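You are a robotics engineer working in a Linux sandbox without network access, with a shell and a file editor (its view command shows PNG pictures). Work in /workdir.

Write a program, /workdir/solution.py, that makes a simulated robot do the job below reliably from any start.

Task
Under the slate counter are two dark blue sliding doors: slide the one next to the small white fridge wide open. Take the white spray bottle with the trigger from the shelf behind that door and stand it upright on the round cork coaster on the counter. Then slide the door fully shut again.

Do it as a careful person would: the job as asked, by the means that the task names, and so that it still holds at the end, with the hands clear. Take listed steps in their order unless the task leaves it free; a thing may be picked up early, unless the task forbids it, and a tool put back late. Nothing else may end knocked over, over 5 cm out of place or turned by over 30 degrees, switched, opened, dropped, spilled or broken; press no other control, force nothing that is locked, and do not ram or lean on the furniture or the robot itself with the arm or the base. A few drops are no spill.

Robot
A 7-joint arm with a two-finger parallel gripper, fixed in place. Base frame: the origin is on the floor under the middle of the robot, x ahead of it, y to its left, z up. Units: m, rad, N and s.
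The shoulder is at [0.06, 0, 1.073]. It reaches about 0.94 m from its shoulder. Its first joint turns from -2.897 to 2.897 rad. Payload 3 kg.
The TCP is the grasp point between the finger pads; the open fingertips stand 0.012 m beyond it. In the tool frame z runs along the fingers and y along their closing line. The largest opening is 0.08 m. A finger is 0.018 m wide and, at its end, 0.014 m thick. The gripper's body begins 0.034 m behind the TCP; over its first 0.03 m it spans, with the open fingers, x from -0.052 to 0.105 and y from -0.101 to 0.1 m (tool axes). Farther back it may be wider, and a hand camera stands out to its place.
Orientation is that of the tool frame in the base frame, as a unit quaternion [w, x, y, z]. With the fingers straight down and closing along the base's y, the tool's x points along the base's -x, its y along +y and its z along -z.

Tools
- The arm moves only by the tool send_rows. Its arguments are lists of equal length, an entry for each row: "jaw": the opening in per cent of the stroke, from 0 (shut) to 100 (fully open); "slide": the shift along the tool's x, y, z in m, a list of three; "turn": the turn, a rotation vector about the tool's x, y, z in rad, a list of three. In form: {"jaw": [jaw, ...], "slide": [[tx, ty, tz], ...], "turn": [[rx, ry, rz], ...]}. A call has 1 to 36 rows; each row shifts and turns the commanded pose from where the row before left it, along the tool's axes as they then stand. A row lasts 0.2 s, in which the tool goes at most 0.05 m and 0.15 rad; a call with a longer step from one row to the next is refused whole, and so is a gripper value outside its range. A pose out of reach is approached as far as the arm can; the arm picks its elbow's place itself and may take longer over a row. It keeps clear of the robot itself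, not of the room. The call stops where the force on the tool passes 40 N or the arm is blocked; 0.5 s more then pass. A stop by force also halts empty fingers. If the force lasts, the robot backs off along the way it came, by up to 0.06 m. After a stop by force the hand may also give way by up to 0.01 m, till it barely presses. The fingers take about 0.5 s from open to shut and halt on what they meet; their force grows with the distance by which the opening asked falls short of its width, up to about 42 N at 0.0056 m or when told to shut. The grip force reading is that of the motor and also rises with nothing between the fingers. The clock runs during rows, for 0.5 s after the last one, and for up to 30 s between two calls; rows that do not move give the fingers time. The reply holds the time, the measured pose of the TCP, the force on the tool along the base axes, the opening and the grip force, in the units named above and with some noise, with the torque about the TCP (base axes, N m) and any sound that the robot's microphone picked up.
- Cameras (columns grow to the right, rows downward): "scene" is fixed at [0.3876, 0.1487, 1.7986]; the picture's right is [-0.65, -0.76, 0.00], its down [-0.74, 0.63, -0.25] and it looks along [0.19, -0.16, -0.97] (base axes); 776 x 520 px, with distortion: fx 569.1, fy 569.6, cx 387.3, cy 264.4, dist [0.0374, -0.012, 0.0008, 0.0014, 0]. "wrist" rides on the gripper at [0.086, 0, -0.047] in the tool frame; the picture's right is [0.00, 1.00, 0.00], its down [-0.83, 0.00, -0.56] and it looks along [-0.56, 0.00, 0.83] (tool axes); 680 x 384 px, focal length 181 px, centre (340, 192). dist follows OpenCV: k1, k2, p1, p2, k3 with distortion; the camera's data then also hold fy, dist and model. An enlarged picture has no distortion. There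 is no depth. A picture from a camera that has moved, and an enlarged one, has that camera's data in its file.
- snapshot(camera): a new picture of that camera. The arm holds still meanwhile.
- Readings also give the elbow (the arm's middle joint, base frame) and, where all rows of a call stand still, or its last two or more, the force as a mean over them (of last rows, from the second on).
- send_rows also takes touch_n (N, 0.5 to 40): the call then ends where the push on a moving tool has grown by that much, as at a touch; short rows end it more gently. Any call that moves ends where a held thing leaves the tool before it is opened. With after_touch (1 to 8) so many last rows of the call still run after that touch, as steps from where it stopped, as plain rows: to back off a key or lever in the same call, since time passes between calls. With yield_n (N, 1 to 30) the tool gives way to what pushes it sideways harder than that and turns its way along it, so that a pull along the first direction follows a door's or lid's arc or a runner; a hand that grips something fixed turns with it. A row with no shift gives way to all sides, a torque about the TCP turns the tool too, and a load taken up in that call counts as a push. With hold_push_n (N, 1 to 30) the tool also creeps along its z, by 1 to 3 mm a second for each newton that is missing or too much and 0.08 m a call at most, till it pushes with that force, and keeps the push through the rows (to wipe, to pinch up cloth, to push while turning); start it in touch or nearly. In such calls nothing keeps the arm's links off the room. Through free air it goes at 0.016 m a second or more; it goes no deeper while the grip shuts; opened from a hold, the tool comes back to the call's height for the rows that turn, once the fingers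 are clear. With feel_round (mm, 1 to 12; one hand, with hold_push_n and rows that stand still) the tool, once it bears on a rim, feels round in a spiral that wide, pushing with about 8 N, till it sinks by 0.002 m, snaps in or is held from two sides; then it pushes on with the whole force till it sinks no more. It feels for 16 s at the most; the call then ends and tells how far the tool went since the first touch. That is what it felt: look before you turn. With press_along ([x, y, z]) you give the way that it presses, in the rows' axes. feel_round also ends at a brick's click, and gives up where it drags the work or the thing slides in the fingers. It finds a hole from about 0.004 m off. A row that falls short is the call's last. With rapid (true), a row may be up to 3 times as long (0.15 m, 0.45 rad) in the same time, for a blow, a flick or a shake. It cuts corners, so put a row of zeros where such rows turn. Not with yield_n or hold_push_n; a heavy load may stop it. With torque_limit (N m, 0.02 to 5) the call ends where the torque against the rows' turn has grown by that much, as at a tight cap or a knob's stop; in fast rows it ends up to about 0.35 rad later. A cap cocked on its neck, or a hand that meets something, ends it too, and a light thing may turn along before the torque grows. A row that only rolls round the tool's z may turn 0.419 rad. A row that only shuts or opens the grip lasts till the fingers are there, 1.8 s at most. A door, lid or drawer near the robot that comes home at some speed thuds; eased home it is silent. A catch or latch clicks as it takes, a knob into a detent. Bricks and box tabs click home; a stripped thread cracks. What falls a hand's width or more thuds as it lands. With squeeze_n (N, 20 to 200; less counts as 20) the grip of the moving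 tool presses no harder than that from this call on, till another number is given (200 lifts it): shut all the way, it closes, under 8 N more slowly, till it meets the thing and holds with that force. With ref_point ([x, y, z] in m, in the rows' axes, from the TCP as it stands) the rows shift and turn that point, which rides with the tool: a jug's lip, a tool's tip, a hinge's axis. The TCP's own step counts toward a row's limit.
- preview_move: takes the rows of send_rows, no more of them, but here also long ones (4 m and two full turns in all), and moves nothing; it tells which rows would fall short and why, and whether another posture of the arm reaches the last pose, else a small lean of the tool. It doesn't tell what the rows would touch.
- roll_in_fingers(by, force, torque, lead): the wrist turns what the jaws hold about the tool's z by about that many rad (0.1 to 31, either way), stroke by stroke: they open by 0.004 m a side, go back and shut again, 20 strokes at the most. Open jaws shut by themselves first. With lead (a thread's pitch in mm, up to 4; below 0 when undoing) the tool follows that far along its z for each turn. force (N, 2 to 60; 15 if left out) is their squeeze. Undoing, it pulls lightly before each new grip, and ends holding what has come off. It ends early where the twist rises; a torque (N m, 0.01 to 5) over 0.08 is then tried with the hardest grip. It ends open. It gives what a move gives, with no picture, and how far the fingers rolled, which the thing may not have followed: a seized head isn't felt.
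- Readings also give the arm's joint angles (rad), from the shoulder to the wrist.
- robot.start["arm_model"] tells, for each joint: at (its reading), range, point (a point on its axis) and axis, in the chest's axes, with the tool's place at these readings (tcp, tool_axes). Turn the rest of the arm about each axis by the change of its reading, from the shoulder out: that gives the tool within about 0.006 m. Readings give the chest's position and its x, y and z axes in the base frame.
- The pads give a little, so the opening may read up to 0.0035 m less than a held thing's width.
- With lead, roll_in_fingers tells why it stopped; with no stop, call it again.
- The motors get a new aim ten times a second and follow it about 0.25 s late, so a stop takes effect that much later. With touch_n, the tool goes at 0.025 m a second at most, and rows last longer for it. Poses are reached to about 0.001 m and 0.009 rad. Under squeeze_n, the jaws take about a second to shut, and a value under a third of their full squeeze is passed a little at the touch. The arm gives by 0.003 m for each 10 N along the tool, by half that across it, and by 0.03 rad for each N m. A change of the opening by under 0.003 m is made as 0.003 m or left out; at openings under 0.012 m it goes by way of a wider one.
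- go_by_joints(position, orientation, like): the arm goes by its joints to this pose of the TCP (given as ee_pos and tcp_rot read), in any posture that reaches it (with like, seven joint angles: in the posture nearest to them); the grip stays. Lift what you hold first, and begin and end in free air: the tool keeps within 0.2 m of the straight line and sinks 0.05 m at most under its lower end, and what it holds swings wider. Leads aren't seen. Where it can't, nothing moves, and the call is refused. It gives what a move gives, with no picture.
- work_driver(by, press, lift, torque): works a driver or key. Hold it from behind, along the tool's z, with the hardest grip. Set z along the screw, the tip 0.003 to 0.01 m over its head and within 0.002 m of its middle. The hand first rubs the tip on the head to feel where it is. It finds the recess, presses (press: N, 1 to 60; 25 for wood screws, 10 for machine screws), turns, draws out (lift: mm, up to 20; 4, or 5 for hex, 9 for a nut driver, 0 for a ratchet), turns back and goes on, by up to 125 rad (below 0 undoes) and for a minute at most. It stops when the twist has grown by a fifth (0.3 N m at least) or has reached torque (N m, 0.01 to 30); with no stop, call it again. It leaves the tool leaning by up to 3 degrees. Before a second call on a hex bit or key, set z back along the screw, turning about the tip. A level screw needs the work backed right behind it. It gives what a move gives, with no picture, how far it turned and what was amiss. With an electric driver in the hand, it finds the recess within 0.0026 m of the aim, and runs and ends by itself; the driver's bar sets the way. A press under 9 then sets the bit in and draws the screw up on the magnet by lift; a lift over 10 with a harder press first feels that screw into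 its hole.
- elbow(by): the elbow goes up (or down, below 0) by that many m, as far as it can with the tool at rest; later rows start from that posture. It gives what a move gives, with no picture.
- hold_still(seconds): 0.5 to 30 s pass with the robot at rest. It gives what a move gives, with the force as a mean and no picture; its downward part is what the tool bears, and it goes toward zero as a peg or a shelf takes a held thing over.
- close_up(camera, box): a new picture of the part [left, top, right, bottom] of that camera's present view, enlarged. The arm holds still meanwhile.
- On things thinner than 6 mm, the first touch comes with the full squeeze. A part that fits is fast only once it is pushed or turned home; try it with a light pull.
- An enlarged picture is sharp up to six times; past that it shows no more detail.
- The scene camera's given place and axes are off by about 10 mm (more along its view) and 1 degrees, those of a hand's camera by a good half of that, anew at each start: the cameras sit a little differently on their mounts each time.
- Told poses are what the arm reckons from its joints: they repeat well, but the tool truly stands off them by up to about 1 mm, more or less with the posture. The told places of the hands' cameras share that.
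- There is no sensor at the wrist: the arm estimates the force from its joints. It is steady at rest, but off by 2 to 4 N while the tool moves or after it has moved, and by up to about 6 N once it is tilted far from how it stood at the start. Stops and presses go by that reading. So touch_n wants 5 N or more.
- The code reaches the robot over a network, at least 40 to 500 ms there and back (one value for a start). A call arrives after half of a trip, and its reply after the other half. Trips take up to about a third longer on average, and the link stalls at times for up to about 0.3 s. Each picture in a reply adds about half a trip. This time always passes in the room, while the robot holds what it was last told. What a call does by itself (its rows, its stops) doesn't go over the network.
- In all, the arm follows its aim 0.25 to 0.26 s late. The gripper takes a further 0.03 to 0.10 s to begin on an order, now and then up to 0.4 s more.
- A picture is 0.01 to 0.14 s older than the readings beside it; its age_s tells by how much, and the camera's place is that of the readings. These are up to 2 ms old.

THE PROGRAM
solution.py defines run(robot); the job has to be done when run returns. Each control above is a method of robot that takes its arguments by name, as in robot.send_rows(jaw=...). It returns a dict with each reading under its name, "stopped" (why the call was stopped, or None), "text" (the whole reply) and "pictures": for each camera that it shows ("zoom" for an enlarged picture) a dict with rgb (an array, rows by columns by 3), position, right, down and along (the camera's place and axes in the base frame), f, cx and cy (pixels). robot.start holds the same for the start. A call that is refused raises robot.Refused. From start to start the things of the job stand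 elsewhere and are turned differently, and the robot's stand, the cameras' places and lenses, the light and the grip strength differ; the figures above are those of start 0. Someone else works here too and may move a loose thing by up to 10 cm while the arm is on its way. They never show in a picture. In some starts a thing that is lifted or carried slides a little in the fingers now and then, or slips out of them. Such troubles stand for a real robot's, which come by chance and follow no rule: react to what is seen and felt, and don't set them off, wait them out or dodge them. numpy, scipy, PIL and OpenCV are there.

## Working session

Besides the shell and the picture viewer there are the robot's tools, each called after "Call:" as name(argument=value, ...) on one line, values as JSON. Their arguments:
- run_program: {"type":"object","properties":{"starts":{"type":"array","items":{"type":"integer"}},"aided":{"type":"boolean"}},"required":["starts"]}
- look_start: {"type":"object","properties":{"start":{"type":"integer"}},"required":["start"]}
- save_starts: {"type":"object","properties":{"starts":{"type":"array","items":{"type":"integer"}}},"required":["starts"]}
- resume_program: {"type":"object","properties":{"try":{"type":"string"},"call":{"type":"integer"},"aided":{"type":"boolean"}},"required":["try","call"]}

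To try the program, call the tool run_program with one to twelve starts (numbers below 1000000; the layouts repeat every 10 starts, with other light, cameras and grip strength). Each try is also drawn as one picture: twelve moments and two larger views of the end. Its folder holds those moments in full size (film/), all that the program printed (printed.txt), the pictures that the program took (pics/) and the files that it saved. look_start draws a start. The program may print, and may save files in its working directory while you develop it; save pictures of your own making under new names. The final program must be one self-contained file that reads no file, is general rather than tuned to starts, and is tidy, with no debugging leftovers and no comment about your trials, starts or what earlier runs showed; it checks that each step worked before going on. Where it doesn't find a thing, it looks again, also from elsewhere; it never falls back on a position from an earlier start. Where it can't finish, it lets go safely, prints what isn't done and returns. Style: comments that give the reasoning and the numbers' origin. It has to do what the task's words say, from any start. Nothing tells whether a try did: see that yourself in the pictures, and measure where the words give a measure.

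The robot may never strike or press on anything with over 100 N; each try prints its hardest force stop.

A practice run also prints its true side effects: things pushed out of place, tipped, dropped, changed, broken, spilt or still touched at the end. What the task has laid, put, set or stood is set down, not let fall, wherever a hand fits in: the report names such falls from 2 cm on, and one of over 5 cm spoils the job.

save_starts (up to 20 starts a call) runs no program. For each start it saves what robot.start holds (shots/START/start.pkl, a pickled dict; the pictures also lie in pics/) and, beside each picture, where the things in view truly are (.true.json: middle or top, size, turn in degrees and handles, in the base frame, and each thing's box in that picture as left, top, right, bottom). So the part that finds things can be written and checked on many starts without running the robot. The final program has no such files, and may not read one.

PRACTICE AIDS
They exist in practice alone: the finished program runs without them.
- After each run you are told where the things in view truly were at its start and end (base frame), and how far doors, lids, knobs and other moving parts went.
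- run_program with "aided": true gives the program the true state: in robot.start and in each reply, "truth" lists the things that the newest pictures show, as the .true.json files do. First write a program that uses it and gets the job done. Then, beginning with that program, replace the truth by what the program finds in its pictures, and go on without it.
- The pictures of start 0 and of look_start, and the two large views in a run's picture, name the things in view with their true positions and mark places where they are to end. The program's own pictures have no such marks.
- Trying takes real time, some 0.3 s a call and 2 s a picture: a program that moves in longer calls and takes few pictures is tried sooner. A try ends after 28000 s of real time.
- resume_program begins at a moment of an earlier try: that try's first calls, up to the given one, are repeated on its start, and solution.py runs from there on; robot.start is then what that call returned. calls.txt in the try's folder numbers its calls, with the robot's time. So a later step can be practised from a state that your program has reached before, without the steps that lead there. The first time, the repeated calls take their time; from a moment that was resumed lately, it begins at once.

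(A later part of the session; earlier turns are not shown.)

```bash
        room = (box_distance(centres, np.array([*ROOM, *also])) - radii)[..., :None if with_hand else n]
        stand = box_distance(self.to_base(centres[..., 1:, :]), STAND) - radii[1:]
        # Hand and load can meet only the first eight balls; the others are the wrist that bears them.
        apart = np.linalg.norm(centres[..., :8, None, :] - centres[..., None, n:, :], axis=-1)
        own = apart - radii[:8, None] - radii[n:]
        return np.minimum(np.minimum(room.min(-1), stand.min(-1)), own.min((-1, -2)))

    def tracks(self, poses, with_hand=True):
        """The cheapest chain of postures along the poses, for each posture at the first one: [(cost, chain)].

        Dynamic programming from the last pose back. A cost of 1 stands for 0.03 m of clearance, for 0.15 rad
        of slack, or for a step of 0.14 rad; a step of 0.4 rad would swing the tool off its line.
        """
        costs = chains = None
        for place, axes in poses[::-1]:
            q = self.postures(place, axes)
            clear = self.clearance(q, with_hand)
            q, clear = q[clear > 0.004], clear[clear > 0.004]  # twice the error of the kitchen frame
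            strain = (0.03 / clear) ** 2 + 0.15 / self.slack(q)
            if chains is None:
                costs, chains = strain, q[:, None]
            else:
                jumps = np.linalg.norm(q[:, None] - chains[:, 0], axis=-1)
                onward = np.where(jumps < 0.4, costs + 50 * jumps ** 2, np.inf)
                costs = strain + onward.min(1)
                chains = np.concatenate([q[:, None], chains[onward.argmin(1)]], 1)[costs < np.inf]
                costs = costs[costs < np.inf]
            if not len(costs):
                return []
        return list(zip(costs / len(poses), chains))

    def righted(self, q, up):
        """The nearby posture in which the tool's direction `up` is vertical (Newton steps)."""
        for _ in range(2):
            axes = self.frames(q + np.vstack([np.zeros(7), 1e-4 * np.eye(7)]))[-1][1]
            lean = (axes @ up)[:, :2]
            q = q - np.linalg.pinv((lean[1:] - lean[0]).T / 1e-4, 0.05) @ lean[0]
        return q

    def advance(self, a, b, safe, up, most=60):
        """Postures from a towards b in steps of 0.15 rad, as far as they are safe; b is the last if it was reached."""
        steps, q = [], a
        while len(steps) < most and q is not b:
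            left = np.linalg.norm(b - q)
            q = b if left < 0.2 else q + (b - q) * 0.15 / left
            if up is not None and q is not b:
                q = self.righted(q, up)
            if np.linalg.norm(b - q) > left - 0.03 and q is not b:  # righting undid the step
                break
            steps.append(q)
        good = safe(np.array(steps)) if steps else []
        return steps[:int(np.argmin(np.append(good, False)))]

    def route(self, start, goals, margin, up=None):
        """Postures from start to one of the goals (RRT-connect, then short cuts), or None.

        With `up`, that direction of the tool stays vertical, so that a held bottle stays upright.
        """
        ends = np.vstack([start, goals])
        tight = np.minimum(self.clearance(ends, also=self.keep_out), margin) - 0.004

        def safe(q):
            # Near an end that has less room than the margin, the demand grows from what that end has.
            need = (tight + 0.04 * np.linalg.norm(q[:, None] - ends, axis=-1)).min(1).clip(None, margin)
            return (self.clearance(q, also=self.keep_out) > need) & (self.slack(q) > 0.01)

        def grow(tree, aim, most):
            nodes, parents = tree
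            at = int(np.linalg.norm(np.array(nodes) - aim, axis=1).argmin())
            for q in self.advance(nodes[at], aim, safe, up, most):
                nodes.append(q)
                parents.append(at)
                at = len(nodes) - 1
            return at

        def branch(tree, at):
            return [] if at is None else [tree[0][at]] + branch(tree, tree[1][at])

        trees = [([start], [None]), (list(goals), [None] * len(goals))]
        for turn in range(1200):  # turn 0 tries the direct way
            one, other = trees[turn % 2], trees[1 - turn % 2]
            tip = grow(one, self.dice.uniform(self.low, self.high), 6) if turn else 0
            meet = grow(other, one[0][tip], 60)
            if other[0][meet] is one[0][tip]:
                path = branch(one, tip)[::-1] + branch(other, meet)[1:]
                break
        else:
            return None
        path = path[::-1] if turn % 2 else path
        for _ in range(80 if turn else 0):
            i, j = sorted(self.dice.choice(len(path), 2, replace=False))
            cut = self.advance(path[i], path[j], safe, up)
            if cut and cut[-1] is path[j] and len(cut) <= j - i:
                path[i + 1:j + 1] = cut
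        return path


# ---------------------------------------------------------------- moving

class Body:
    """The robot's calls, in the kitchen frame and with their outcome checked."""

    def __init__(self, robot):
        self.robot, self.state, self.arm = robot, robot.start, Arm(robot.start)
        self.jaw = 100.0

    def call(self, name, **arguments):
        try:
            reply = getattr(self.robot, name)(**arguments)
        except self.robot.Refused as refusal:
            raise Trouble(f"{name} was refused: {refusal}") from None
        if "ee_pos" in reply:
            self.state = reply
        return reply

    @property
    def posture(self):
        return np.array(self.state["joint angles"])

    @property
    def place(self):
        return self.arm.to_room(np.array(self.state["ee_pos"]))

    @property
    def axes(self):
        return rz(-self.arm.yaw) @ Rotation.from_quat(np.roll(self.state["tcp_rot"], -1)).as_matrix()

    @property
    def pose(self):
        return self.place, self.axes

    @property
    def force(self):
        return np.array(self.state["contact_force"]) @ rz(self.arm.yaw)

    @property
    def gap(self):
        return self.state["finger_gap"]

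    def grip(self, gap):
        """Open or shut the fingers. Four rows (0.8 s) cover their delay and their 0.5 s stroke."""
        self.jaw = 100 * gap / 0.08
        self.call("send_rows", jaw=[self.jaw] * 4, slide=[[0, 0, 0]] * 4, turn=[[0, 0, 0]] * 4)

    def shift(self, by, step=0.015, axes=None, **options):
        """A straight move of the tool, by `step` and 0.05 rad a row; tells whether something stopped it."""
        start = self.axes
        turn = np.zeros(3) if axes is None else Rotation.from_matrix(start.T @ axes).as_rotvec()
        n = int(np.clip(np.ceil(max(np.linalg.norm(by) / step, np.linalg.norm(turn) / 0.05)), 1, 36))
        slides = [(by / n @ start @ turned(turn * i / n)).tolist() for i in range(n)]
        reply = self.call("send_rows", jaw=[self.jaw] * n, slide=slides, turn=[(turn / n).tolist()] * n, **options)
        return bool(reply["stopped"])

    def creep_to(self, place, axes=None, within=0.003):
        """A slow straight move on which nothing is to be touched; 8 N is twice the force reading's error."""
        if self.shift(place - self.place, 0.005, axes, touch_n=8) or np.linalg.norm(self.place - place) > within:
            raise Trouble("the hand did not get to its place")

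    def take_posture(self, q, pose=None):
        """Go by the joints. The arm's model is good to 0.006 m; 0.35 rad off would be another posture."""
        place, axes = pose or self.arm.frames(q)[-1]
        turn = np.roll(Rotation.from_matrix(rz(self.arm.yaw) @ axes).as_quat(), 1)
        reply = self.call("go_by_joints", position=self.arm.to_base(place).tolist(), orientation=turn.tolist(),
                          like=q.tolist())
        if reply["stopped"] or np.linalg.norm(self.place - place) > 0.006 or np.abs(self.posture - q).max() > 0.35:
            raise Trouble(f"the arm did not get to its posture ({reply['stopped'] or 'it fell short'})")

    def steer(self, chain):
        """Bring the elbow to where the chain has it, in steps so small that the tool stays put."""
        pose = self.pose
        wanted = chain[np.linalg.norm(self.arm.frames(chain)[-1][0] - pose[0], axis=1).argmin()]
        options = self.arm.postures(*pose)
        for _ in range(3):
            near = options[np.abs(options - self.posture).max(1) < 0.15]
            if not len(near):
                break
            q = near[np.linalg.norm(near - wanted, axis=1).argmin()]
            if np.abs(q - self.posture).max() < 0.06:
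                break
            self.take_posture(q, pose)

    def follow(self, path, stray=0.01, longest=0.7):
        """Go through the postures, in one call wherever they lie on a line to within `stray` rad."""
        path, i = np.array([self.posture, *path]), 0
        while i < len(path) - 1:
            j = i + 1
            while j + 1 < len(path):
                chord, between = path[j + 1] - path[i], path[i:j + 1] - path[i]
                off = between - np.outer((between @ chord / (chord @ chord + 1e-9)).clip(0, 1), chord)
                if np.abs(chord).max() > longest or np.abs(off).max() > stray:
                    break
                j += 1
            self.take_posture(path[j])
            i = j

    def travel(self, plans, up=None):
        """Go through free air to the start of one of the cheapest plans (cost, chain, ...); return that plan."""
        if not plans:
            raise Trouble("the place is out of the arm's reach")
        plans = [(plan[0] + 0.15 * np.linalg.norm(plan[1][0] - self.posture), *plan[1:]) for plan in plans]
        plans.sort(key=lambda plan: plan[0])
        # If there is no way, or a call is refused: shorter calls, then dearer plans and thinner margins.
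        for spread, margin, longest in ((0.3, 0.05, 0.7), (0.3, 0.05, 0.35), (1.5, 0.03, 0.35), (20, 0.015, 0.15)):
            good = [plan for plan in plans if plan[0] <= plans[0][0] + spread]
            path = self.arm.route(self.posture, [plan[1][0] for plan in good], margin, up)
            if path is None:
                continue
            try:
                self.follow(path[1:], 0.03, longest)
            except Trouble:
                if self.state.get("stopped"):  # it met something or lost its load: do not push on
                    raise
                continue
            return min(good, key=lambda plan: np.abs(plan[1][0] - path[-1]).max())
        raise Trouble("no free way was found")


E
cat > b.py <<'E'
# ---------------------------------------------------------------- seeing

def best_fit(score, guess, spread, rounds=20, draws=200):
    """Maximise by the cross-entropy method: draw values, keep the best tenth, draw again around those."""
    dice, mean, cover = np.random.default_rng(0), np.array(guess, float), np.diag(np.square(spread))
    for _ in range(rounds):
        drawn = dice.multivariate_normal(mean, cover, draws)
        steps = drawn[np.argsort(-score(drawn))[:draws // 10]] - mean
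        mean, cover = mean + steps.mean(0), 0.3 * cover + 0.7 * steps.T @ steps / len(steps)
    return mean, score(mean[None])[0]


def ramp(values, low, high):
    """0 at `low`, 1 at `high`: a soft threshold."""
    return ((values - low) / (high - low)).clip(0, 1)


def read(image, pixels):
    """The image's values at these pixels; NaN outside it."""
    grid = np.float32(pixels).reshape(len(pixels), -1, 2)
    return cv2.remap(image, grid, None, cv2.INTER_LINEAR, borderValue=np.nan).reshape(pixels.shape[:-1])


def contrast(image, lines, width, strong):
    """For each line of pixels, from -1 to 1: is the image higher on its right than on its left?"""
    along = np.gradient(lines, axis=-2)
    side = width * along[..., ::-1] * vec(-1, 1) / (np.linalg.norm(along, axis=-1, keepdims=True) + 1e-9)
    return np.tanh(np.nan_to_num(read(image, lines + side) - read(image, lines - side)) / strong).mean(-1)


class Picture:
    """A picture with its camera. Colours are taken as ratios, so that brightness does not matter."""

    # The fingertips in the wrist camera's axes. An error of its mount (a shift, then a small rotation vector)
    # turns about this point, so that the tilt can be found later without undoing the fit to the fingers.
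    PIVOT = vec(0, 0.037, 0.092)

    def __init__(self, data, white=1):
        self.place, self.axes = np.array(data["position"]), np.array([data["right"], data["down"], data["along"]]).T
        self.focal, self.centre = vec(data["f"], data.get("fy", data["f"])), vec(data["cx"], data["cy"]) - 0.5
        self.radial = data.get("dist", [0, 0])[:2]
        # The blur and the added 12 levels keep the grain of dark parts out of the ratios.
        self.colours = cv2.GaussianBlur(np.float32(data["rgb"]), (0, 0), 0.7) + 12
        red, green, blue = cv2.split(self.colours / white)
        self.light = np.log((red + green + blue) / 3)
        self.blue = cv2.GaussianBlur(np.log(blue / red), (0, 0), 0.8)
        self.green = cv2.GaussianBlur(np.log(green / red), (0, 0), 0.8)
        # From -1 to 1. Grey lacks no red; the bottle's teal lacks 0.2 of it in glare, else 0.3 or more.
        self.teal = 2 * ramp((np.minimum(green, blue) - red) / green, 0.05, 0.17) - 1

    def project(self, points, mount):
        """Pixels of points in the base frame."""
        seen = (points - self.place) @ self.axes - mount[..., :3]
        seen = seen - np.cross(mount[..., 3:], seen - self.PIVOT)
        flat = seen[..., :2] / seen[..., 2:].clip(1e-3)
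        r2 = (flat ** 2).sum(-1, keepdims=True).clip(0, 1)
        return self.centre + self.focal * flat * (1 + self.radial[0] * r2 + self.radial[1] * r2 ** 2)

    def rays(self, pixels):
        """Rough lines of sight in the base frame."""
        return np.c_[(pixels - self.centre) / self.focal, np.ones(len(pixels))] @ self.axes.T


class Bottle:
    """Where the bottle is, as six numbers: the middle of its neck, its lean (a level rotation vector), its turn."""

    def __init__(self, numbers):
        self.numbers = np.array(numbers, float)
        self.neck, self.turn = self.numbers[:3], self.numbers[5]
        self.axes = turned([*self.numbers[3:5], 0]) @ rz(self.turn)
        self.foot = self.neck - NECK * self.axes[:, 2]

    def point(self, points):
        return self.foot + points @ self.axes.T

    def carry(self, pose, goal):
        """The pose in which a hand that holds it in `pose` has it at `goal`."""
        swing = goal.axes @ self.axes.T
        return goal.neck + swing @ (pose[0] - self.neck), swing @ pose[1]

    def moved(self, before, after):
        """Where it gets to in a hand that goes from one pose to another."""
        swing = after[1] @ before[1].T
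        axes = swing @ self.axes
        neck = after[0] + swing @ (self.neck - before[0])
        return Bottle([*neck, -axes[1, 2], axes[0, 2], np.arctan2(-axes[0, 1], axes[1, 1])])


class Eye:
    """There is no depth, so each thing is found by fitting its measured shape to the pictures."""

    def __init__(self, body):
        self.body, self.arm = body, body.arm
        self.mount, self.white = np.zeros(6), 1  # the wrist camera's error of mount and its colour cast
        self.door_views = []

    def look(self):
        """A wrist picture. What the fingers hide speaks neither for nor against the bottle."""
        body = self.body
        picture = Picture(body.call("snapshot", camera="wrist")["pictures"]["wrist"], self.white)
        for side in (1, -1):
            finger = body.place + (FINGER + body.gap / 2 * LEFT) * vec(1, side, 1) @ body.axes.T
            picture.teal[self.covered(picture, finger) & (picture.teal < 0)] = 0
        return picture

    def look_from_above(self):
        return Picture(self.body.call("snapshot", camera="scene")["pictures"]["scene"])

    def covered(self, picture, points):
        """The pixels within the outline of these points."""
        outline = cv2.convexHull(np.int32(picture.project(self.arm.to_base(points), self.mount).clip(-2000, 2000)))
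        return cv2.fillConvexPoly(np.zeros(picture.light.shape, np.uint8), outline, 1) > 0

    def find_kitchen(self, pictures):
        """Set the kitchen frame to a few cm: the upright plane that is dark blue for the 1.18 m of both doors
        and white for the 0.58 m of the fridge on their right. Returns about the share of the blue it explains."""
        samples = []
        for picture in pictures:
            rows, columns = np.mgrid[4:picture.light.shape[0]:8, 4:picture.light.shape[1]:8].reshape(2, -1)
            light, blue, green = (cv2.blur(image, (4, 4))[rows, columns] - np.median(image)
                                  for image in (picture.light, picture.blue, picture.green))
            tint = blue - green / 2  # against the median, which is the grey of slate and floor
            door = ramp(tint, 0.08, 0.2) * (light < 0.6)
            white = ramp(light, 0.5, 0.8) * ramp(np.abs(tint), 0.2, 0.1) * (np.abs(green) < 0.1)
            rays = picture.rays(np.c_[columns, rows])
            samples.append(np.c_[np.tile(picture.place, (len(rays), 1)), rays, door, white])
        x, y, z, dx, dy, dz, door, white = np.vstack(samples).T

        def score(fronts):
            cos, sin = np.cos(fronts[:, :1]), np.sin(fronts[:, :1])
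            far = (fronts[:, 1:2] - x * cos - y * sin) / (dx * cos + dy * sin + 1e-9)
            v = (y + far * dy) * cos - (x + far * dx) * sin - fronts[:, 2:]
            hit = (far > 0) & (np.abs(z + far * dz - 0.45) < 0.39)
            # White before the doors costs nothing: it may be the arm.
            return ((hit & (np.abs(v - 0.57) < 0.59)) @ (door - 0.35 * (1 - white))
                    + (hit & (np.abs(v + 0.35) < 0.29)) @ (white - 0.5) / 2) / (door.sum() + 10)

        # Every yaw, distance and side from which the arm could work the door; in batches, to spare memory.
        grid = np.mgrid[-1.6:1.7:0.1, 0.35:0.95:0.05, -0.8:0.5:0.2].reshape(3, -1).T
        scores = np.concatenate([score(batch) for batch in np.array_split(grid, 60)])
        (yaw, u, v), quality = best_fit(score, grid[scores.argmax()], [0.06, 0.04, 0.12], rounds=12)
        self.arm.yaw, self.arm.origin = yaw, rz(yaw) @ vec(u, v, 0)
        return quality

    def calibrate(self):
        """Find the wrist camera's shift (some 6 mm) and colour cast from the open fingers. Best quality: 1."""
        body = self.body
        picture = Picture(body.call("close_up", camera="wrist", box=[200, 210, 480, 368])["pictures"]["zoom"])
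        # Before the dark door, the brightest twelfth is neutral: the fingers' grey links, or the fridge.
        unclipped = picture.colours[picture.colours.max(2) < 260]
        white = np.median(unclipped[np.argsort(-unclipped.sum(1))[:len(unclipped) // 12]], 0)
        self.white = white / white.mean()
        one = np.linspace(FINGER_EDGES[:, 0], FINGER_EDGES[:, 1], 10, axis=1)[:, 1:-1] + body.gap / 2 * LEFT
        edges = self.arm.to_base(body.place + np.vstack([one, one[:, ::-1] * vec(1, -1, 1)]) @ body.axes.T)

        def score(width):
            return lambda mounts: contrast(picture.light, picture.project(edges, mounts[:, None, None]),
                                           width, 0.8).mean(1)

        # Wide edges catch a far-off guess; narrow ones then make the fit exact.
        mount, _ = best_fit(score(5), np.zeros(6), [0.006, 0.006, 0.009, 0, 0, 0.005], rounds=8, draws=3000)
        self.mount, quality = best_fit(score(1.2), mount, [0.001, 0.001, 0.002, 0, 0, 0.005])
        return quality

    def match_door(self, picture, edges, poses, width):
        """Up to 1 for each step of light or blue that shows. A pose: the kitchen's yaw, x, y; the camera's tilt."""
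        lines = np.linspace(edges[:, [0, 1, 2]], edges[:, [0, 1, 3]], 16, axis=1)
        points = np.einsum("nij,ekj->neki", rz(poses[:, 0]), lines) + (poses[:, 1:4] * vec(1, 1, 0))[:, None, None]
        pixels = picture.project(points, (self.mount + poses * vec(0, 0, 0, 1, 1, 1))[:, None, None])
        return (contrast(picture.light, pixels, width, 0.4) @ edges[:, 4]
                + contrast(picture.blue, pixels, width + 0.7, 0.15) @ edges[:, 5])

    def study_front(self):
        """Look, and fit the kitchen frame and the camera's tilt to all views of the shut door."""
        self.door_views.append(self.look())

        def score(width):
            # The last term holds the tilt near its stated size, 0.01 rad.
            return lambda poses: (np.mean([self.match_door(view, DOOR_EDGES, poses, width)
                                           for view in self.door_views], 0) - 150 * (poses[:, 3:] ** 2).sum(1))

        pose = vec(self.arm.yaw, *self.arm.origin[:2], 0, 0, 0)
        if len(self.door_views) == 1:
            pose, _ = best_fit(score(4), pose, [0.02, 0.04, 0.04, 0, 0, 0], rounds=8, draws=3000)
        pose, quality = best_fit(score(1), pose, [0.008, 0.004, 0.004, 0.005, 0.005, 0.002], rounds=25, draws=400)
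        self.arm.yaw, self.arm.origin = pose[0], vec(*pose[1:3], 0)
        self.mount[3:] += pose[3:] * (len(self.door_views) > 1)  # one view cannot tell a tilt from a shift
        return quality

    def find_handle(self, picture, near):
        """How far the door stands open, searched for within 5 cm of `near`, and the quality of that."""
        shifts = near + np.arange(-0.05, 0.05, 0.0005)
        poses = np.array([[self.arm.yaw, *self.arm.to_base(v * LEFT)[:2], 0, 0, 0] for v in shifts])
        match = self.match_door(picture, DOOR_EDGES[:3], poses, 1)
        return shifts[match.argmax()], match.max()

    def match_bottle(self, picture, candidates, lenient=False):
        """For each candidate: the teal within the outline that its teal parts would have, and that outline's area.

        Lenient also takes teal that is a pixel away, so that a blurred picture does not pass for a bad fit.
        """
        corners = np.vstack([*TEAL_PARTS, HEAD]) - NECK * UP
        axes = turned(candidates[:, 3:] * vec(1, 1, 0)) @ rz(candidates[:, 5])
        points = self.arm.to_base(candidates[:, None, :3] + corners @ axes.transpose(0, 2, 1))
        pixels = picture.project(points, self.mount).clip(-100, 800) + 100  # on a sheet with a blank border
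        teal = cv2.dilate(picture.teal, None) if lenient else picture.teal
        sheet = np.pad(teal, ((100, 810 - teal.shape[0]), (100, 810 - teal.shape[1])))
        near_side = np.einsum("ni,ni->n", self.arm.to_room(picture.place) - candidates[:, :3], axes[:, :, 0]) > 0
        ends, results = np.cumsum([len(part) for part in TEAL_PARTS]), []
        for outline, side in zip(pixels, near_side):
            (left, top), (right, bottom) = np.int32(outline.min(0)), np.int32(outline.max(0)) + 2
            canvas = np.zeros((bottom - top, right - left), np.float32)
            *parts, head = np.split(np.int32(16 * (outline - (left, top))), ends)  # in 16ths of a pixel
            for part in parts:
                cv2.fillConvexPoly(canvas, cv2.convexHull(part), 1, shift=4)
            for face in (head[int(side)::2], head[:4]):  # the white head's near side and top hide some teal
                cv2.fillConvexPoly(canvas, cv2.convexHull(face.copy()), 0, shift=4)
            inside = canvas * sheet[top:bottom, left:right]
            results.append((inside.sum(), np.count_nonzero(inside) + 10))
        return np.array(results).T

    def fit_bottle(self, pictures, guess, spread, rounds=20):
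        """The best bottle near the guess, and its quality in each picture.

        The quality is near 1 where all of the outline is teal, under 0.5 at 1 cm to the side, -1 on no teal.
        """
        def score(candidates):
            return sum(self.match_bottle(picture, candidates)[0] for picture in pictures)

        numbers, _ = best_fit(score, guess.numbers, spread, rounds, draws=30 * np.count_nonzero(spread))
        qualities = [np.divide(*self.match_bottle(picture, numbers[None], True))[0] for picture in pictures]
        return Bottle(numbers), qualities

    def find_bottle(self, pictures, height):
        """The bottle, if it stands at this height. It takes two pictures: in one, a turn looks like its mirror."""
        last, fits = pictures[-1], []
        eye = self.arm.to_room(last.place + last.axes @ self.mount[:3])
        _, _, sizes, middles = cv2.connectedComponentsWithStats(np.uint8(last.teal > 0))
        for ray in last.rays(middles[1:][sizes[1:, 4] > 40]) @ rz(self.arm.yaw):
            # Any teal patch may be collar and stem, if their height puts it on the shelf or the counter.
            spots = [eye + ray * (height + z - eye[2]) / ray[2] for z in (0.214, 0.22, 0.226, 0.232)]
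            spots = [(u, v, height + NECK) for u, v, _ in spots if ray[2] < 0 and 0 < u < 0.45 and -0.05 < v < 0.6]
            for side in (0, 180) if spots else ():
                seeds = np.array([(*spot, 0, 0, deg(side + turn)) for spot in spots for turn in range(-75, 90, 15)])
                seed = Bottle(seeds[sum(self.match_bottle(picture, seeds)[0] for picture in pictures).argmax()])
                fits.append(self.fit_bottle(pictures, seed, [0.012, 0.006, 0, 0, 0, 0.3], rounds=8)[0].numbers)
        if not fits:
            return None, [0]
        teal, area = np.sum([self.match_bottle(picture, np.array(fits)) for picture in pictures], 0)
        best = fits[(teal * (teal / area) ** 2).argmax()]  # a clean fit beats a big one on the teal label
        return self.fit_bottle(pictures, Bottle(best), [0.006, 0.003, 0.002, 0, 0, 0.2])

    def find_coaster(self, picture, mount, bottle=None):
        """The middle of the coaster's top, and about the share of it that shows.

        The counter is mapped in cells of 2 mm. The coaster is a disc of cork, 0.047 in radius, with no cork
        around it, which tells it from the wider baskets of the same colour.
        """
        grid = np.mgrid[-0.04:0.39:0.002, -0.02:0.62:0.002, COASTER_TOP:1].transpose(1, 2, 3, 0)[:, :, 0]
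        pixels = picture.project(self.arm.to_base(grid), mount)
        hidden = np.float32(np.where(self.covered(picture, bottle.point(BODY)), np.nan, 0)) if bottle else 0
        light, blue, green = (read(image + hidden, pixels) for image in (picture.light, picture.blue, picture.green))
        if np.isnan(light).mean() > 0.9:
            return None, 0
        blue, green = blue - np.nanmedian(blue), green - np.nanmedian(green)  # against the slate
        cork = (blue < -0.38) & (green > -0.5)                                # much less blue, but not red
        slate = (light < np.nanpercentile(light, 20) + 0.5) & (np.abs(green) < 0.2) & ~cork
        radius = 0.002 * np.hypot(*np.mgrid[-32:33, -32:33])

        def share(mask, inner, outer):
            ring = np.float32((radius >= inner) & (radius < outer))
            return cv2.filter2D(np.float32(mask), -1, ring / ring.sum())[32:-32, 32:-32]

        match = share(cork, 0, 0.047) - share(slate, 0, 0.047) - 5 * share(cork, 0.053, 0.064)
        best = np.unravel_index(match.argmax(), match.shape)
        return grid[32:-32, 32:-32][best], match[best]


E
cat > c.py <<'E'
# ---------------------------------------------------------------- the job

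class Job:
    """The steps. A plan is (cost, chain of postures, whatever else its step needs to know)."""

    def __init__(self, robot):
        self.body = Body(robot)
        self.arm, self.eye = self.body.arm, Eye(self.body)
        self.door, self.door_moved = 0.0, False  # how far it stands open
        self.held = self.held_at = None          # the bottle as last seen in the hand, and the hand's pose then
        self.taken_from = self.left_at = None    # where its foot stood before the last grasp, and where it is now

    def plans(self, poses, *notes, extra=0.0, with_hand=True):
        return [(cost + extra, chain, *notes) for cost, chain in self.arm.tracks(poses, with_hand)]

    def roomy(self, plans, slack, with_hand=True):
        """Those of the cheapest plans that leave room for the centimetre by which a nearer look may alter them."""
        return [plan for plan in sorted(plans, key=lambda plan: plan[0])[:300]
                if self.arm.slack(plan[1]).min() > slack and self.arm.clearance(plan[1], with_hand).min() > 0.012]

    def travel(self, plans):
        return self.body.travel(plans, self.held and self.held.axes[:, 2] @ self.held_at[1])

    def go_near(self, poses):
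        """Go to one of these poses, the earlier the better; tells whether any was within reach."""
        plans = [plan for i, pose in enumerate(poses) for plan in self.plans([pose], extra=0.15 * i)]
        if plans:
            self.travel(plans)
        return bool(plans)

    # ---- the door

    def face_door(self, v):
        """Stand back so far that the wrist camera takes in the door from end to end."""
        return self.go_near([(vec(u, v - shift, z), hand())
                             for u in (-0.14, -0.11) for z in (0.66, 0.7) for shift in (0, 0.08, 0.15)])

    def find_door(self):
        """Find the kitchen frame roughly from above, then exactly from the front; else turn and look again."""
        body, eye = self.body, self.eye
        pictures = [Picture(data) for data in body.robot.start["pictures"].values()]
        for turn, v in ((0.5, 0.2), (-1.0, 0.12), (0.5, 0.28), (0.3, 0.2)):
            # Each limit is about half of what a right fit scores.
            if eye.find_kitchen(pictures) > 0.15 and self.face_door(v):
                eye.door_views = []
                if eye.calibrate() > 0.3 and eye.study_front() > 3:
                    return
            else:
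                body.shift(np.zeros(3), axes=rz(turn) @ body.axes)
            pictures += [eye.look(), eye.look_from_above()]
        raise Trouble("the door was not found")

    def see_handle(self):
        """Find the handle near its last place; if it does not show, step back and aside and look again."""
        for step in (None, vec(-0.02, 0.02, 0), vec(0, -0.04, 0)):
            if step is not None:
                self.body.shift(step, 0.005, touch_n=8)
            if self.door_moved:
                picture = self.eye.look()
            else:
                self.eye.study_front()
                picture = self.eye.door_views[-1]
            v, quality = self.eye.find_handle(picture, self.door)
            if quality > 0.6:  # more than half of a clear edge
                self.door = v
                return
        raise Trouble("the handle is not to be seen")

    def plan_stroke(self, goal):
        """Plans to slide the door to `goal`, or else part of the way. The handle spans z from 0.49 to 0.63."""
        for share in (1, 0.55, 0.3):
            end, plans = self.door + share * (goal - self.door), []
            for z in (0.615, 0.56):
                path = line(vec(-0.06, self.door, z), vec(ON_HANDLE, self.door, z),
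                            vec(ON_HANDLE, end, z), vec(-0.045, end, z))
                for pitch in (-5, 0, 5, 10):
                    plans += self.plans([(p, hand(0, pitch)) for p in path], end, z, pitch, with_hand=False)
            plans = self.roomy(plans, 0.02, with_hand=False)
            if plans:
                return plans
        return []

    def stroke(self, goal):
        """Take the handle, slide the door towards `goal` and let go. Tells whether it met its stop."""
        body = self.body
        body.grip(0.024)  # 6 mm on each side of the handle; wider, a finger would meet the frame post
        _, chain, end, z, pitch = self.travel(self.plan_stroke(goal))
        for _ in range(2):  # the second look is from straight ahead
            self.see_handle()
            body.creep_to(vec(-0.04, self.door, z), hand(0, pitch))
        try:
            body.creep_to(vec(ON_HANDLE, self.door, z))
            body.grip(0)
            if not 0.008 < body.gap < 0.016:  # the handle is 0.012 wide
                raise Trouble("the handle is not between the fingers")
            self.door_moved, start = True, body.place
            way, whole = 1 if goal else -1, abs(end - goal) < 1e-6
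            self.slide_along(chain, way, end - way * 0.015 if whole else end)
            du, dv, _ = body.place - start
            if dv > 0.25:  # the track has led the hand, and shows the kitchen's yaw better than a picture
                self.arm.yaw -= du / dv
            return whole and self.ease_home(way)
        finally:
            body.take_posture(body.posture, body.pose)  # drop the strain, lest the freed hand spring aside
            body.grip(0.022)
            body.shift((-0.048 - body.place[0]) * IN, 0.01)

    def slide_along(self, chain, way, stop):
        """Slide the held door in pieces, between which the elbow is kept on its plan."""
        body = self.body
        while way * (stop - body.place[1]) > 0.008:
            body.steer(chain)
            push = body.force[0]
            give = 0.0002 * push if abs(push) > 6 else 0  # the arm gives 0.0003 m/N; 6 N may be mere error
            blocked = body.shift(vec(give, way * min(0.07, abs(stop - body.place[1])), 0))
            self.door = body.place[1]
            if blocked or body.gap < 0.008:
                raise Trouble("the door does not follow the hand")

    def ease_home(self, way):
        """Push on at 5 mm a second. The door's drag may also pass for a touch, but then it still moves."""
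        body = self.body
        for _ in range(4):
            before = body.place[1]
            touched = body.shift(way * 0.03 * LEFT, 0.001, touch_n=10)
            self.door = body.place[1]
            if touched and abs(self.door - before) < 0.002:
                return True
        return False

    def slide_door(self, goal):
        """Slide the door till its stop is felt and, with the hand off it, the door is seen to be there."""
        self.arm.keep_out[0], reason = DOORWAY, "the door did not reach its stop"
        for _ in range(6):
            try:
                if self.stroke(goal):
                    self.see_handle()
                    if abs(self.door - goal) < 0.004 + 0.02 * goal:  # shut to 4 mm, open to 15 mm
                        return
            except Trouble as trouble:
                reason = trouble
                print("Trying again:", trouble)
        raise Trouble(reason)

    # ---- finding the bottle

    def note_standing(self, foot):
        """The bottle is not in the hand; routes go round it."""
        self.held, self.arm.load, self.left_at = None, [], foot
        self.arm.keep_out[1:] = [[foot - vec(0.065, 0.065, 0), foot + vec(0.065, 0.065, 0.28)]]

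    def survey(self, height, stations):
        """Look from one station after another till two views running agree on an upright bottle."""
        views = []
        for poses in stations:
            if self.go_near(poses):
                views = [*views[-1:], self.eye.look()]
                if len(views) == 2:
                    bottle, qualities = self.eye.find_bottle(views, height)
                    if min(qualities) > 0.6:
                        self.note_standing(bottle.foot)
                        return bottle, views
        raise Trouble("the bottle is not seen standing")

    def survey_shelf(self):
        """Stations across the doorway, at the height of the neck, from where the collar shows under the head."""
        self.arm.keep_out[0] = SHELF_SPACE
        return self.survey(SHELF, [
            [(vec(u, v, z), hand(yaw + more)) for u in (-0.03, -0.06) for z in (0.63, 0.66) for more in (0, 10, -10)]
            for v, yaw in ((0.30, -20), (0.14, 0), (0.26, -10), (0.36, -10), (0.2, 0))])

    def survey_counter(self, spot):
        """Stations around the spot, so far back that both the head and the coaster are in view."""
        neck = vec(*spot[:2], COASTER_TOP + NECK)
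        return self.survey(COASTER_TOP, [
            [(neck - back * ahead(yaw + more), hand(yaw + more, 10)) for back in (0.17, 0.2) for more in (0, 10, -10)]
            for yaw in (0, -35, 10, -20, 30)])

    def approach(self, bottle, views, chain):
        """Follow the chain towards the bottle. It may be moved meanwhile, so look at every other posture."""
        for done in range(0, len(chain) + 1, 2):
            self.body.follow(chain[max(done - 1, 1):done + 1])
            seen, qualities = self.eye.fit_bottle([*views, self.eye.look()], bottle, [0.004, 0.003, 0.002, 0, 0, 0.1])
            moved = np.linalg.norm(seen.neck - bottle.neck) > 0.012 or abs(seen.turn - bottle.turn) > 0.3
            if moved or qualities[-1] < 0.6:
                raise Trouble("the bottle is no longer where it was")
        return seen

    def back_off(self, chain):
        """Go back along the chain to its start."""
        here = np.linalg.norm(self.arm.frames(chain)[-1][0] - self.body.place, axis=1).argmin()
        self.body.follow(chain[:max(here, 1)][::-1])

    # ---- taking the bottle

    def plan_neck(self, bottle):
        """Plans to go in level, take the neck, lift it 3 cm and come out the same way."""
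        plans = []
        for yaw in range(-45, 46, 5):
            # Square on, the head lies across the fingers; far askew, its end would meet the gripper's body.
            askew = abs(np.degrees(wrap(2 * (bottle.turn - deg(yaw))) / 2))
            if askew > 42:
                continue
            grasp = bottle.neck - 0.003 * ahead(yaw)  # the pads' middle is 3 mm beyond the TCP
            back = ahead(yaw) * max(grasp[0] - 0.02, 0.1) / ahead(yaw)[0]
            way_in = line(grasp - back, grasp - 0.045 * ahead(yaw))
            way_out = line(grasp + 0.012 * UP, grasp + 0.03 * UP - 0.04 * ahead(yaw), grasp + 0.03 * UP - back)
            for pitch in (-5, 0, 5, 10):
                poses = [(p, hand(yaw, pitch)) for p in [*way_in, grasp - 0.02 * ahead(yaw), grasp, *way_out]]
                plans += self.plans(poses, len(way_in), yaw, pitch, extra=(askew / 40) ** 2 + (pitch / 15) ** 2)
        return self.roomy(plans, 0.03)

    def grasp(self, bottle, views, plans):
        body = self.body
        body.grip(0.046)  # 8 mm on each side of the neck, and a finger still passes inside the trigger
        _, chain, near, yaw, pitch = self.travel(plans)
        try:
            bottle = self.approach(bottle, views, chain[:near])
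            grasp = bottle.neck - 0.003 * ahead(yaw)
            body.creep_to(grasp - 0.035 * ahead(yaw), hand(yaw, pitch))
            body.creep_to(grasp)
            body.grip(0)
            if not 0.026 < body.gap < 0.034:
                raise Trouble("the neck is not between the fingers")
            self.held, self.held_at, self.taken_from = bottle, body.pose, bottle.foot
            del self.arm.keep_out[1:]
            body.shift(0.012 * UP, 0.004)
            self.see_held()
            body.follow(chain[near + 3:])
            self.see_held()
        except Trouble:
            if not self.holding():
                if body.gap > 0.005:  # empty fingers stay shut: opening, they might hook the trigger
                    body.grip(0.046)
                self.back_off(chain[:near + 1])
            raise

    def plan_nozzle(self, bottle, spot):
        """Plans to take the nozzle by its top and bottom, bring it to `spot`, and slip off its end sideways."""
        nozzle, plans = bottle.point(NOZZLE), []
        for yaw in range(-30, 31, 5):
            for pitch in (-4, -7, -10, -13):         # raised fingers keep the forearm under the counter's rail
                for short in (0.003, 0.006, 0.009):  # a shallower grip gains reach
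                    axes, flat = hand(yaw, pitch, -90), hand(yaw, -3, -90)
                    fingers = axes[:, 2]
                    grasp, off = nozzle - short * fingers, spot + 0.045 * bottle.axes[:, 1]
                    way_in = line(grasp - fingers * (grasp[0] - 0.03) / fingers[0], grasp - 0.06 * fingers)
                    carried = line(grasp + 0.005 * UP, spot + 0.005 * UP, step=0.02)
                    poses = [(p, axes) for p in [*way_in, grasp - 0.03 * fingers, grasp, *carried]]
                    # The bottle hangs plumb; levelled at the end, the hand lets it down on its whole foot.
                    poses += [(carried[-1], hand(yaw, (pitch - 3) / 2, -90)), (carried[-1], flat)]
                    way_out = [(p, flat) for p in line(off, off - 0.1 * flat[:, 2])]
                    plans += self.plans(poses + way_out, len(way_in), len(poses), axes, short,
                                        extra=300 * short + (pitch / 10) ** 2)
        return plans

    def draw_nearer(self, bottle, views):
        """Where the neck is beyond reach, the higher nozzle may not be: lift the bottle 5 mm by it and bring it
        forward till the neck is 0.91 m from the shoulder (3 cm within reach), with the foot still on the shelf."""
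        body = self.body
        shoulder, v = self.arm.to_room(self.arm.shoulder), max(bottle.foot[1], 0.145)  # room for the hand's width
        u = shoulder[0] + np.sqrt(max(0.91 ** 2 - (shoulder[1] - v) ** 2 - (shoulder[2] - bottle.neck[2]) ** 2, 0))
        spot = vec(max(min(u, bottle.foot[0] - 0.02), 0.135), v, SHELF) + bottle.axes @ NOZZLE
        body.grip(0.032)  # the nozzle is 0.015 high
        _, chain, near, down, axes, short = self.travel(self.plan_nozzle(bottle, spot))
        try:
            grasp = self.approach(bottle, views, chain[:near]).point(NOZZLE) - short * axes[:, 2]
            body.follow(chain[near:near + 1])
            body.creep_to(grasp - 0.025 * axes[:, 2], axes)
            body.creep_to(grasp, within=0.012 - short)  # as long as the fingertips pass the nozzle's middle
            body.grip(0)
            if not 0.01 < body.gap < 0.022:
                raise Trouble("the nozzle is not between the fingers")
        except Trouble:
            body.grip(0.032)
            self.back_off(chain[:near + 1])
            raise
        try:
            body.follow(chain[near + 2:down])
            body.shift(-0.015 * UP, 0.002, touch_n=5)
        finally:
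            body.grip(0.032)
            body.shift((spot[2] - body.place[2]) * UP, 0.003)
            body.shift(0.045 * bottle.axes[:, 1], 0.003)
            body.follow(chain[down + 1:])

    def take(self, bottle, views):
        """Take the bottle by its neck, or else draw it nearer."""
        plans = self.plan_neck(bottle)
        if plans:
            self.grasp(bottle, views, plans)
        elif bottle.foot[2] < UNDER_COUNTER:
            self.draw_nearer(bottle, views)
        else:
            raise Trouble("the neck is out of the arm's reach")

    # ---- carrying the bottle

    def holding(self):
        """No part of the bottle that can be held is under 0.012 thick. If it is lost, it is below the hand."""
        if self.held and self.body.gap < 0.012:
            u, v, z = self.held.moved(self.held_at, self.body.pose).foot
            self.note_standing(vec(u, v, SHELF if z < UNDER_COUNTER else COASTER_TOP))
        return self.held is not None

    def see_held(self, settle=0.0):
        """Find how the bottle sits in the hand, where it may slide and swing. Returns the picture."""
        if settle:
            self.body.call("hold_still", seconds=settle)
        picture = self.eye.look()
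        if not self.holding():
            raise Trouble("the bottle has left the fingers")
        guess = self.held.moved(self.held_at, self.body.pose)
        for slide in (0.004, 0.015):
            bottle, (quality,) = self.eye.fit_bottle([picture], guess, [0.002, 0.002, slide, 0.06, 0.06, 0.06])
            if quality > 0.7:
                break
        self.held, self.held_at = bottle if quality > 0.45 else guess, self.body.pose
        place, axes = self.held_at
        self.arm.load = [(4, *(self.held.point(vec(x, y, z)) - place) @ axes, r) for x, y, z, r in BOTTLE_BALLS]
        return picture

    def upright_pose(self, spot, turn):
        """The hand's pose that has the held bottle upright on this spot."""
        return self.held.carry(self.held_at, Bottle([*spot + NECK * UP, 0, 0, turn]))

    def turn_for(self, yaw):
        """The held bottle's turn when the hand has this yaw."""
        fingers = self.held_at[1][:, 2]
        return self.held.turn + deg(yaw) - np.arctan2(fingers[1], fingers[0])

    def find_coaster(self):
        """Roughly from above, then by the wrist camera from the left, where the held bottle does not hide it."""
        rough, quality = self.eye.find_coaster(self.eye.look_from_above(), np.zeros(6))
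        # Failing that, search along the free stretch of the counter.
        guesses = [rough] * 3 if quality > 0.5 else [vec(0.15, v, COASTER_TOP) for v in (0.3, 0.15, 0.4)]
        best, best_quality = None, 0.5
        for guess, (back, side) in zip(guesses, ((0.16, 0.29), (0.11, 0.3), (0.2, 0.36))):
            over = (guess if best is None else best) + 0.07 * UP
            self.go_near([self.upright_pose(over + rz(deg(yaw)) @ vec(-back, side, 0), self.turn_for(yaw))
                          for yaw in (0, -15, -30, -45)])
            coaster, quality = self.eye.find_coaster(self.see_held(settle=2), self.eye.mount)
            if quality > best_quality:
                best, best_quality = coaster, quality
            if quality > 0.8:
                break
        if best is None:
            raise Trouble("the coaster was not found")
        return best

    def bring_over(self, spot, height):
        """Bring the bottle's foot this high over the spot. Returns the chain for the empty hand's way out."""
        plans, load = [], self.arm.load
        self.arm.load = []  # on these paths it is meant to touch down
        for yaw in range(-45, 31, 15):
            place, axes = self.upright_pose(spot, self.turn_for(yaw))
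            over, back = place + height * UP, max(place[0] - 0.02, 0.12) / ahead(yaw)[0] * ahead(yaw)
            way_in = line(over - back, over) if spot[2] < UNDER_COUNTER else [over]
            way_out = line(place, place - back)
            plans += self.plans([(p, axes) for p in [*way_in, (over + place) / 2, *way_out]],
                                len(way_in), len(way_out), extra=((yaw + 10) / 45) ** 2)
        self.arm.load = load
        _, chain, steps_in, steps_out = self.travel(plans)
        self.body.follow(chain[1:steps_in])
        return chain[-steps_out:]

    def set_down(self, spot, way_out):
        """Right the bottle, lower it till its weight (6.3 N) is off the hand, and let go."""
        body = self.body
        body.creep_to(*self.upright_pose(spot + 0.02 * UP, self.held.turn))
        self.see_held()
        body.creep_to(*self.upright_pose(spot + 0.012 * UP, self.held.turn))
        for _ in range(3):
            foot = self.held.moved(self.held_at, body.pose).foot
            touched = body.shift((spot[2] - 0.012 - foot[2]) * UP, 0.002, touch_n=6)
            self.see_held()
            if touched and self.held.foot[2] < spot[2] + 0.008:  # both felt and seen
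                break
        else:
            raise Trouble("the bottle did not come to stand")
        # If the bottle has slid down, the fingers are behind the trigger and would hook it. So open them a
        # little, sink to the neck (up to 7 mm lower, should it stand beside the coaster), and leave downwards.
        neck = np.clip(self.held.neck[2], spot[2] + NECK - 0.007, spot[2] + NECK)
        self.note_standing(spot)
        body.grip(0.039)
        body.shift((neck - 0.003 - body.place[2]) * UP, 0.003, touch_n=8)
        body.grip(0.065)
        body.shift(-0.06 * level(body.axes[:, 2]) - 0.015 * UP, 0.01)
        body.follow(way_out[3:])

    def place(self):
        for _ in range(3):
            try:
                coaster = self.find_coaster()
                way_out = self.bring_over(coaster, 0.06)
                # The bottle should hide the coaster now. If it shows, it has been moved.
                seen, quality = self.eye.find_coaster(self.see_held(settle=2), self.eye.mount, self.held)
                if quality > 0.3 and np.linalg.norm(seen - coaster) > 0.015:
                    raise Trouble("the coaster is no longer where it was")
                self.set_down(coaster, way_out)
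                return
            except Trouble as trouble:
                print("Trying again:", trouble)
                if not self.holding():
                    self.body.shift(-0.08 * level(self.body.axes[:, 2]), 0.005, touch_n=8)
                    return
        raise Trouble("the bottle could not be set down on the coaster")

    def on_coaster(self, bottle, views):
        """The coaster's front rim, a fifth of it, shows before the foot. Within 2 cm it bears the bottle well."""
        found = [self.eye.find_coaster(view, self.eye.mount, bottle) for view in views]
        coaster, quality = max(found, key=lambda one: one[1])
        return quality > 0.04 and np.linalg.norm((bottle.foot - coaster)[:2]) < 0.02

    def move_bottle(self):
        """Take the bottle from wherever it is seen to stand, till that is on the coaster."""
        bottle, views = self.survey_shelf()
        for _ in range(8):
            try:
                self.take(bottle, views)
            except Trouble as trouble:
                print("Trying again:", trouble)
            if self.holding():
                self.place()
            if self.left_at[2] < UNDER_COUNTER:
                bottle, views = self.survey_shelf()
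            else:
                bottle, views = self.survey_counter(self.left_at)
                if self.on_coaster(bottle, views):
                    return
                print("Trying again: the bottle does not stand on the coaster's middle")
        raise Trouble("the bottle did not get onto the coaster")

    def let_go(self):
        """Stand a held bottle back where it came from. If that fails too, holding it is safer than dropping it."""
        if self.holding():
            try:
                self.set_down(self.taken_from, self.bring_over(self.taken_from, 0.03))
            except Trouble as trouble:
                print("The bottle could not be put back:", trouble)


def run(robot):
    job = Job(robot)
    steps = [("find the door", job.find_door),
             ("slide the door open", lambda: job.slide_door(TRAVEL)),
             ("stand the bottle on the coaster", job.move_bottle),
             ("slide the door shut", lambda: job.slide_door(0.0)),
             ("take the hand well clear", lambda: job.face_door(0.1))]
    for i, (_, step) in enumerate(steps):
        try:
            step()
        except Trouble as trouble:
            print(f"Not done: {', '.join(name for name, _ in steps[i:])} ({trouble}).")
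            job.let_go()
            return
    print("Done: the bottle stands on the coaster and the door is shut.")
E
cat a.py b.py c.py > final.py; rm a.py b.py c.py; awk 'length>120{print FILENAME": "FNR": "length}' final.py; wc -l final.py; python -m pyflakes final.py 2>&1 | head
cat > spy.py <<'E'


def _spy(cls, name, show):
    f = getattr(cls, name)

    def g(self, *a, **k):
        r = f(self, *a, **k)
        show(self, r, a, k)
        return r
    setattr(cls, name, g)


import sys
_spy(Eye, "find_kitchen", lambda s, r, a, k: say("   kitchen", r))
_spy(Eye, "calibrate", lambda s, r, a, k: say("   calib", r, s.mount, s.white))
_spy(Eye, "study_front", lambda s, r, a, k: say("   front", r))
_spy(Eye, "find_handle", lambda s, r, a, k: say("   handle", r[1], r[0] * 1e3))
_spy(Eye, "find_bottle", lambda s, r, a, k: say("   survey", r[1], r[0] and r[0].numbers))


def _fit(s, r, a, k):
    who = sys._getframe(2).f_code.co_name
    if who == "approach":
        say("   approach", r[1], r[0].numbers)
    if who == "see_held":
        say("   held", r[1][0], r[0].numbers, r[0].neck - s.body.place)


def _co(s, r, a, k):
    who = sys._getframe(2).f_code.co_name
    kind = {"place": "hover", "find_coaster": "wrist" if a[1].any() else "scene"}.get(who, "under")
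    say("   coaster", kind, r[1], r[0], a[2].foot if kind == "under" else "")


_spy(Eye, "fit_bottle", _fit)
_spy(Eye, "find_coaster", _co)
E
cat > dev.sh <<'E'
cd /workdir; cat fin/final.py dev/log.py fin/spy.py dev/wrap.py "$@" > solution.py; python -c "import solution"
E
bash dev.sh; cd /workdir; grep -h "front\|handle" runs/016_*/trace.txt | sort | awk '{print $1,$2,$3}' | tr '\n' ';'
```

```text
1180 final.py
python3.13: No module named pyflakes
front [0.63 5.39];front [0.68 6.74];front [0.69 6.36];front [0.73 6.94];front [0.74 7.17];front [0.76 7.5;handle 1.13 540.62;handle 1.36 539.94;handle 1.41 -0.5;handle 1.41 0.0;handle 1.46 0.0;handle 1.46 539.03;handle 1.47 0.39;handle 1.49 0.34;handle 1.52 0.0;handle 1.56 -0.37;handle 1.65 539.94;handle 1.67 0.0;handle 1.67 539.94;handle 1.69 0.0;handle 1.72 0.5;handle 1.74 0.0;handle 1.74 539.39;handle 1.77 0.09;handle 1.78 539.53;handle 1.82 0.0;handle 1.82 539.03;handle 1.83 540.12;handle 1.87 0.0;handle 1.93 539.62;handle 1.94 540.13;handle 1.95 539.39;handle 1.95 539.39;handle 1.97 0.0;handle 1.99 -0.14;handle 2.07 539.26;handle 2.18 0.0;handle 2.19 539.26;handle 2.35 539.26;
```

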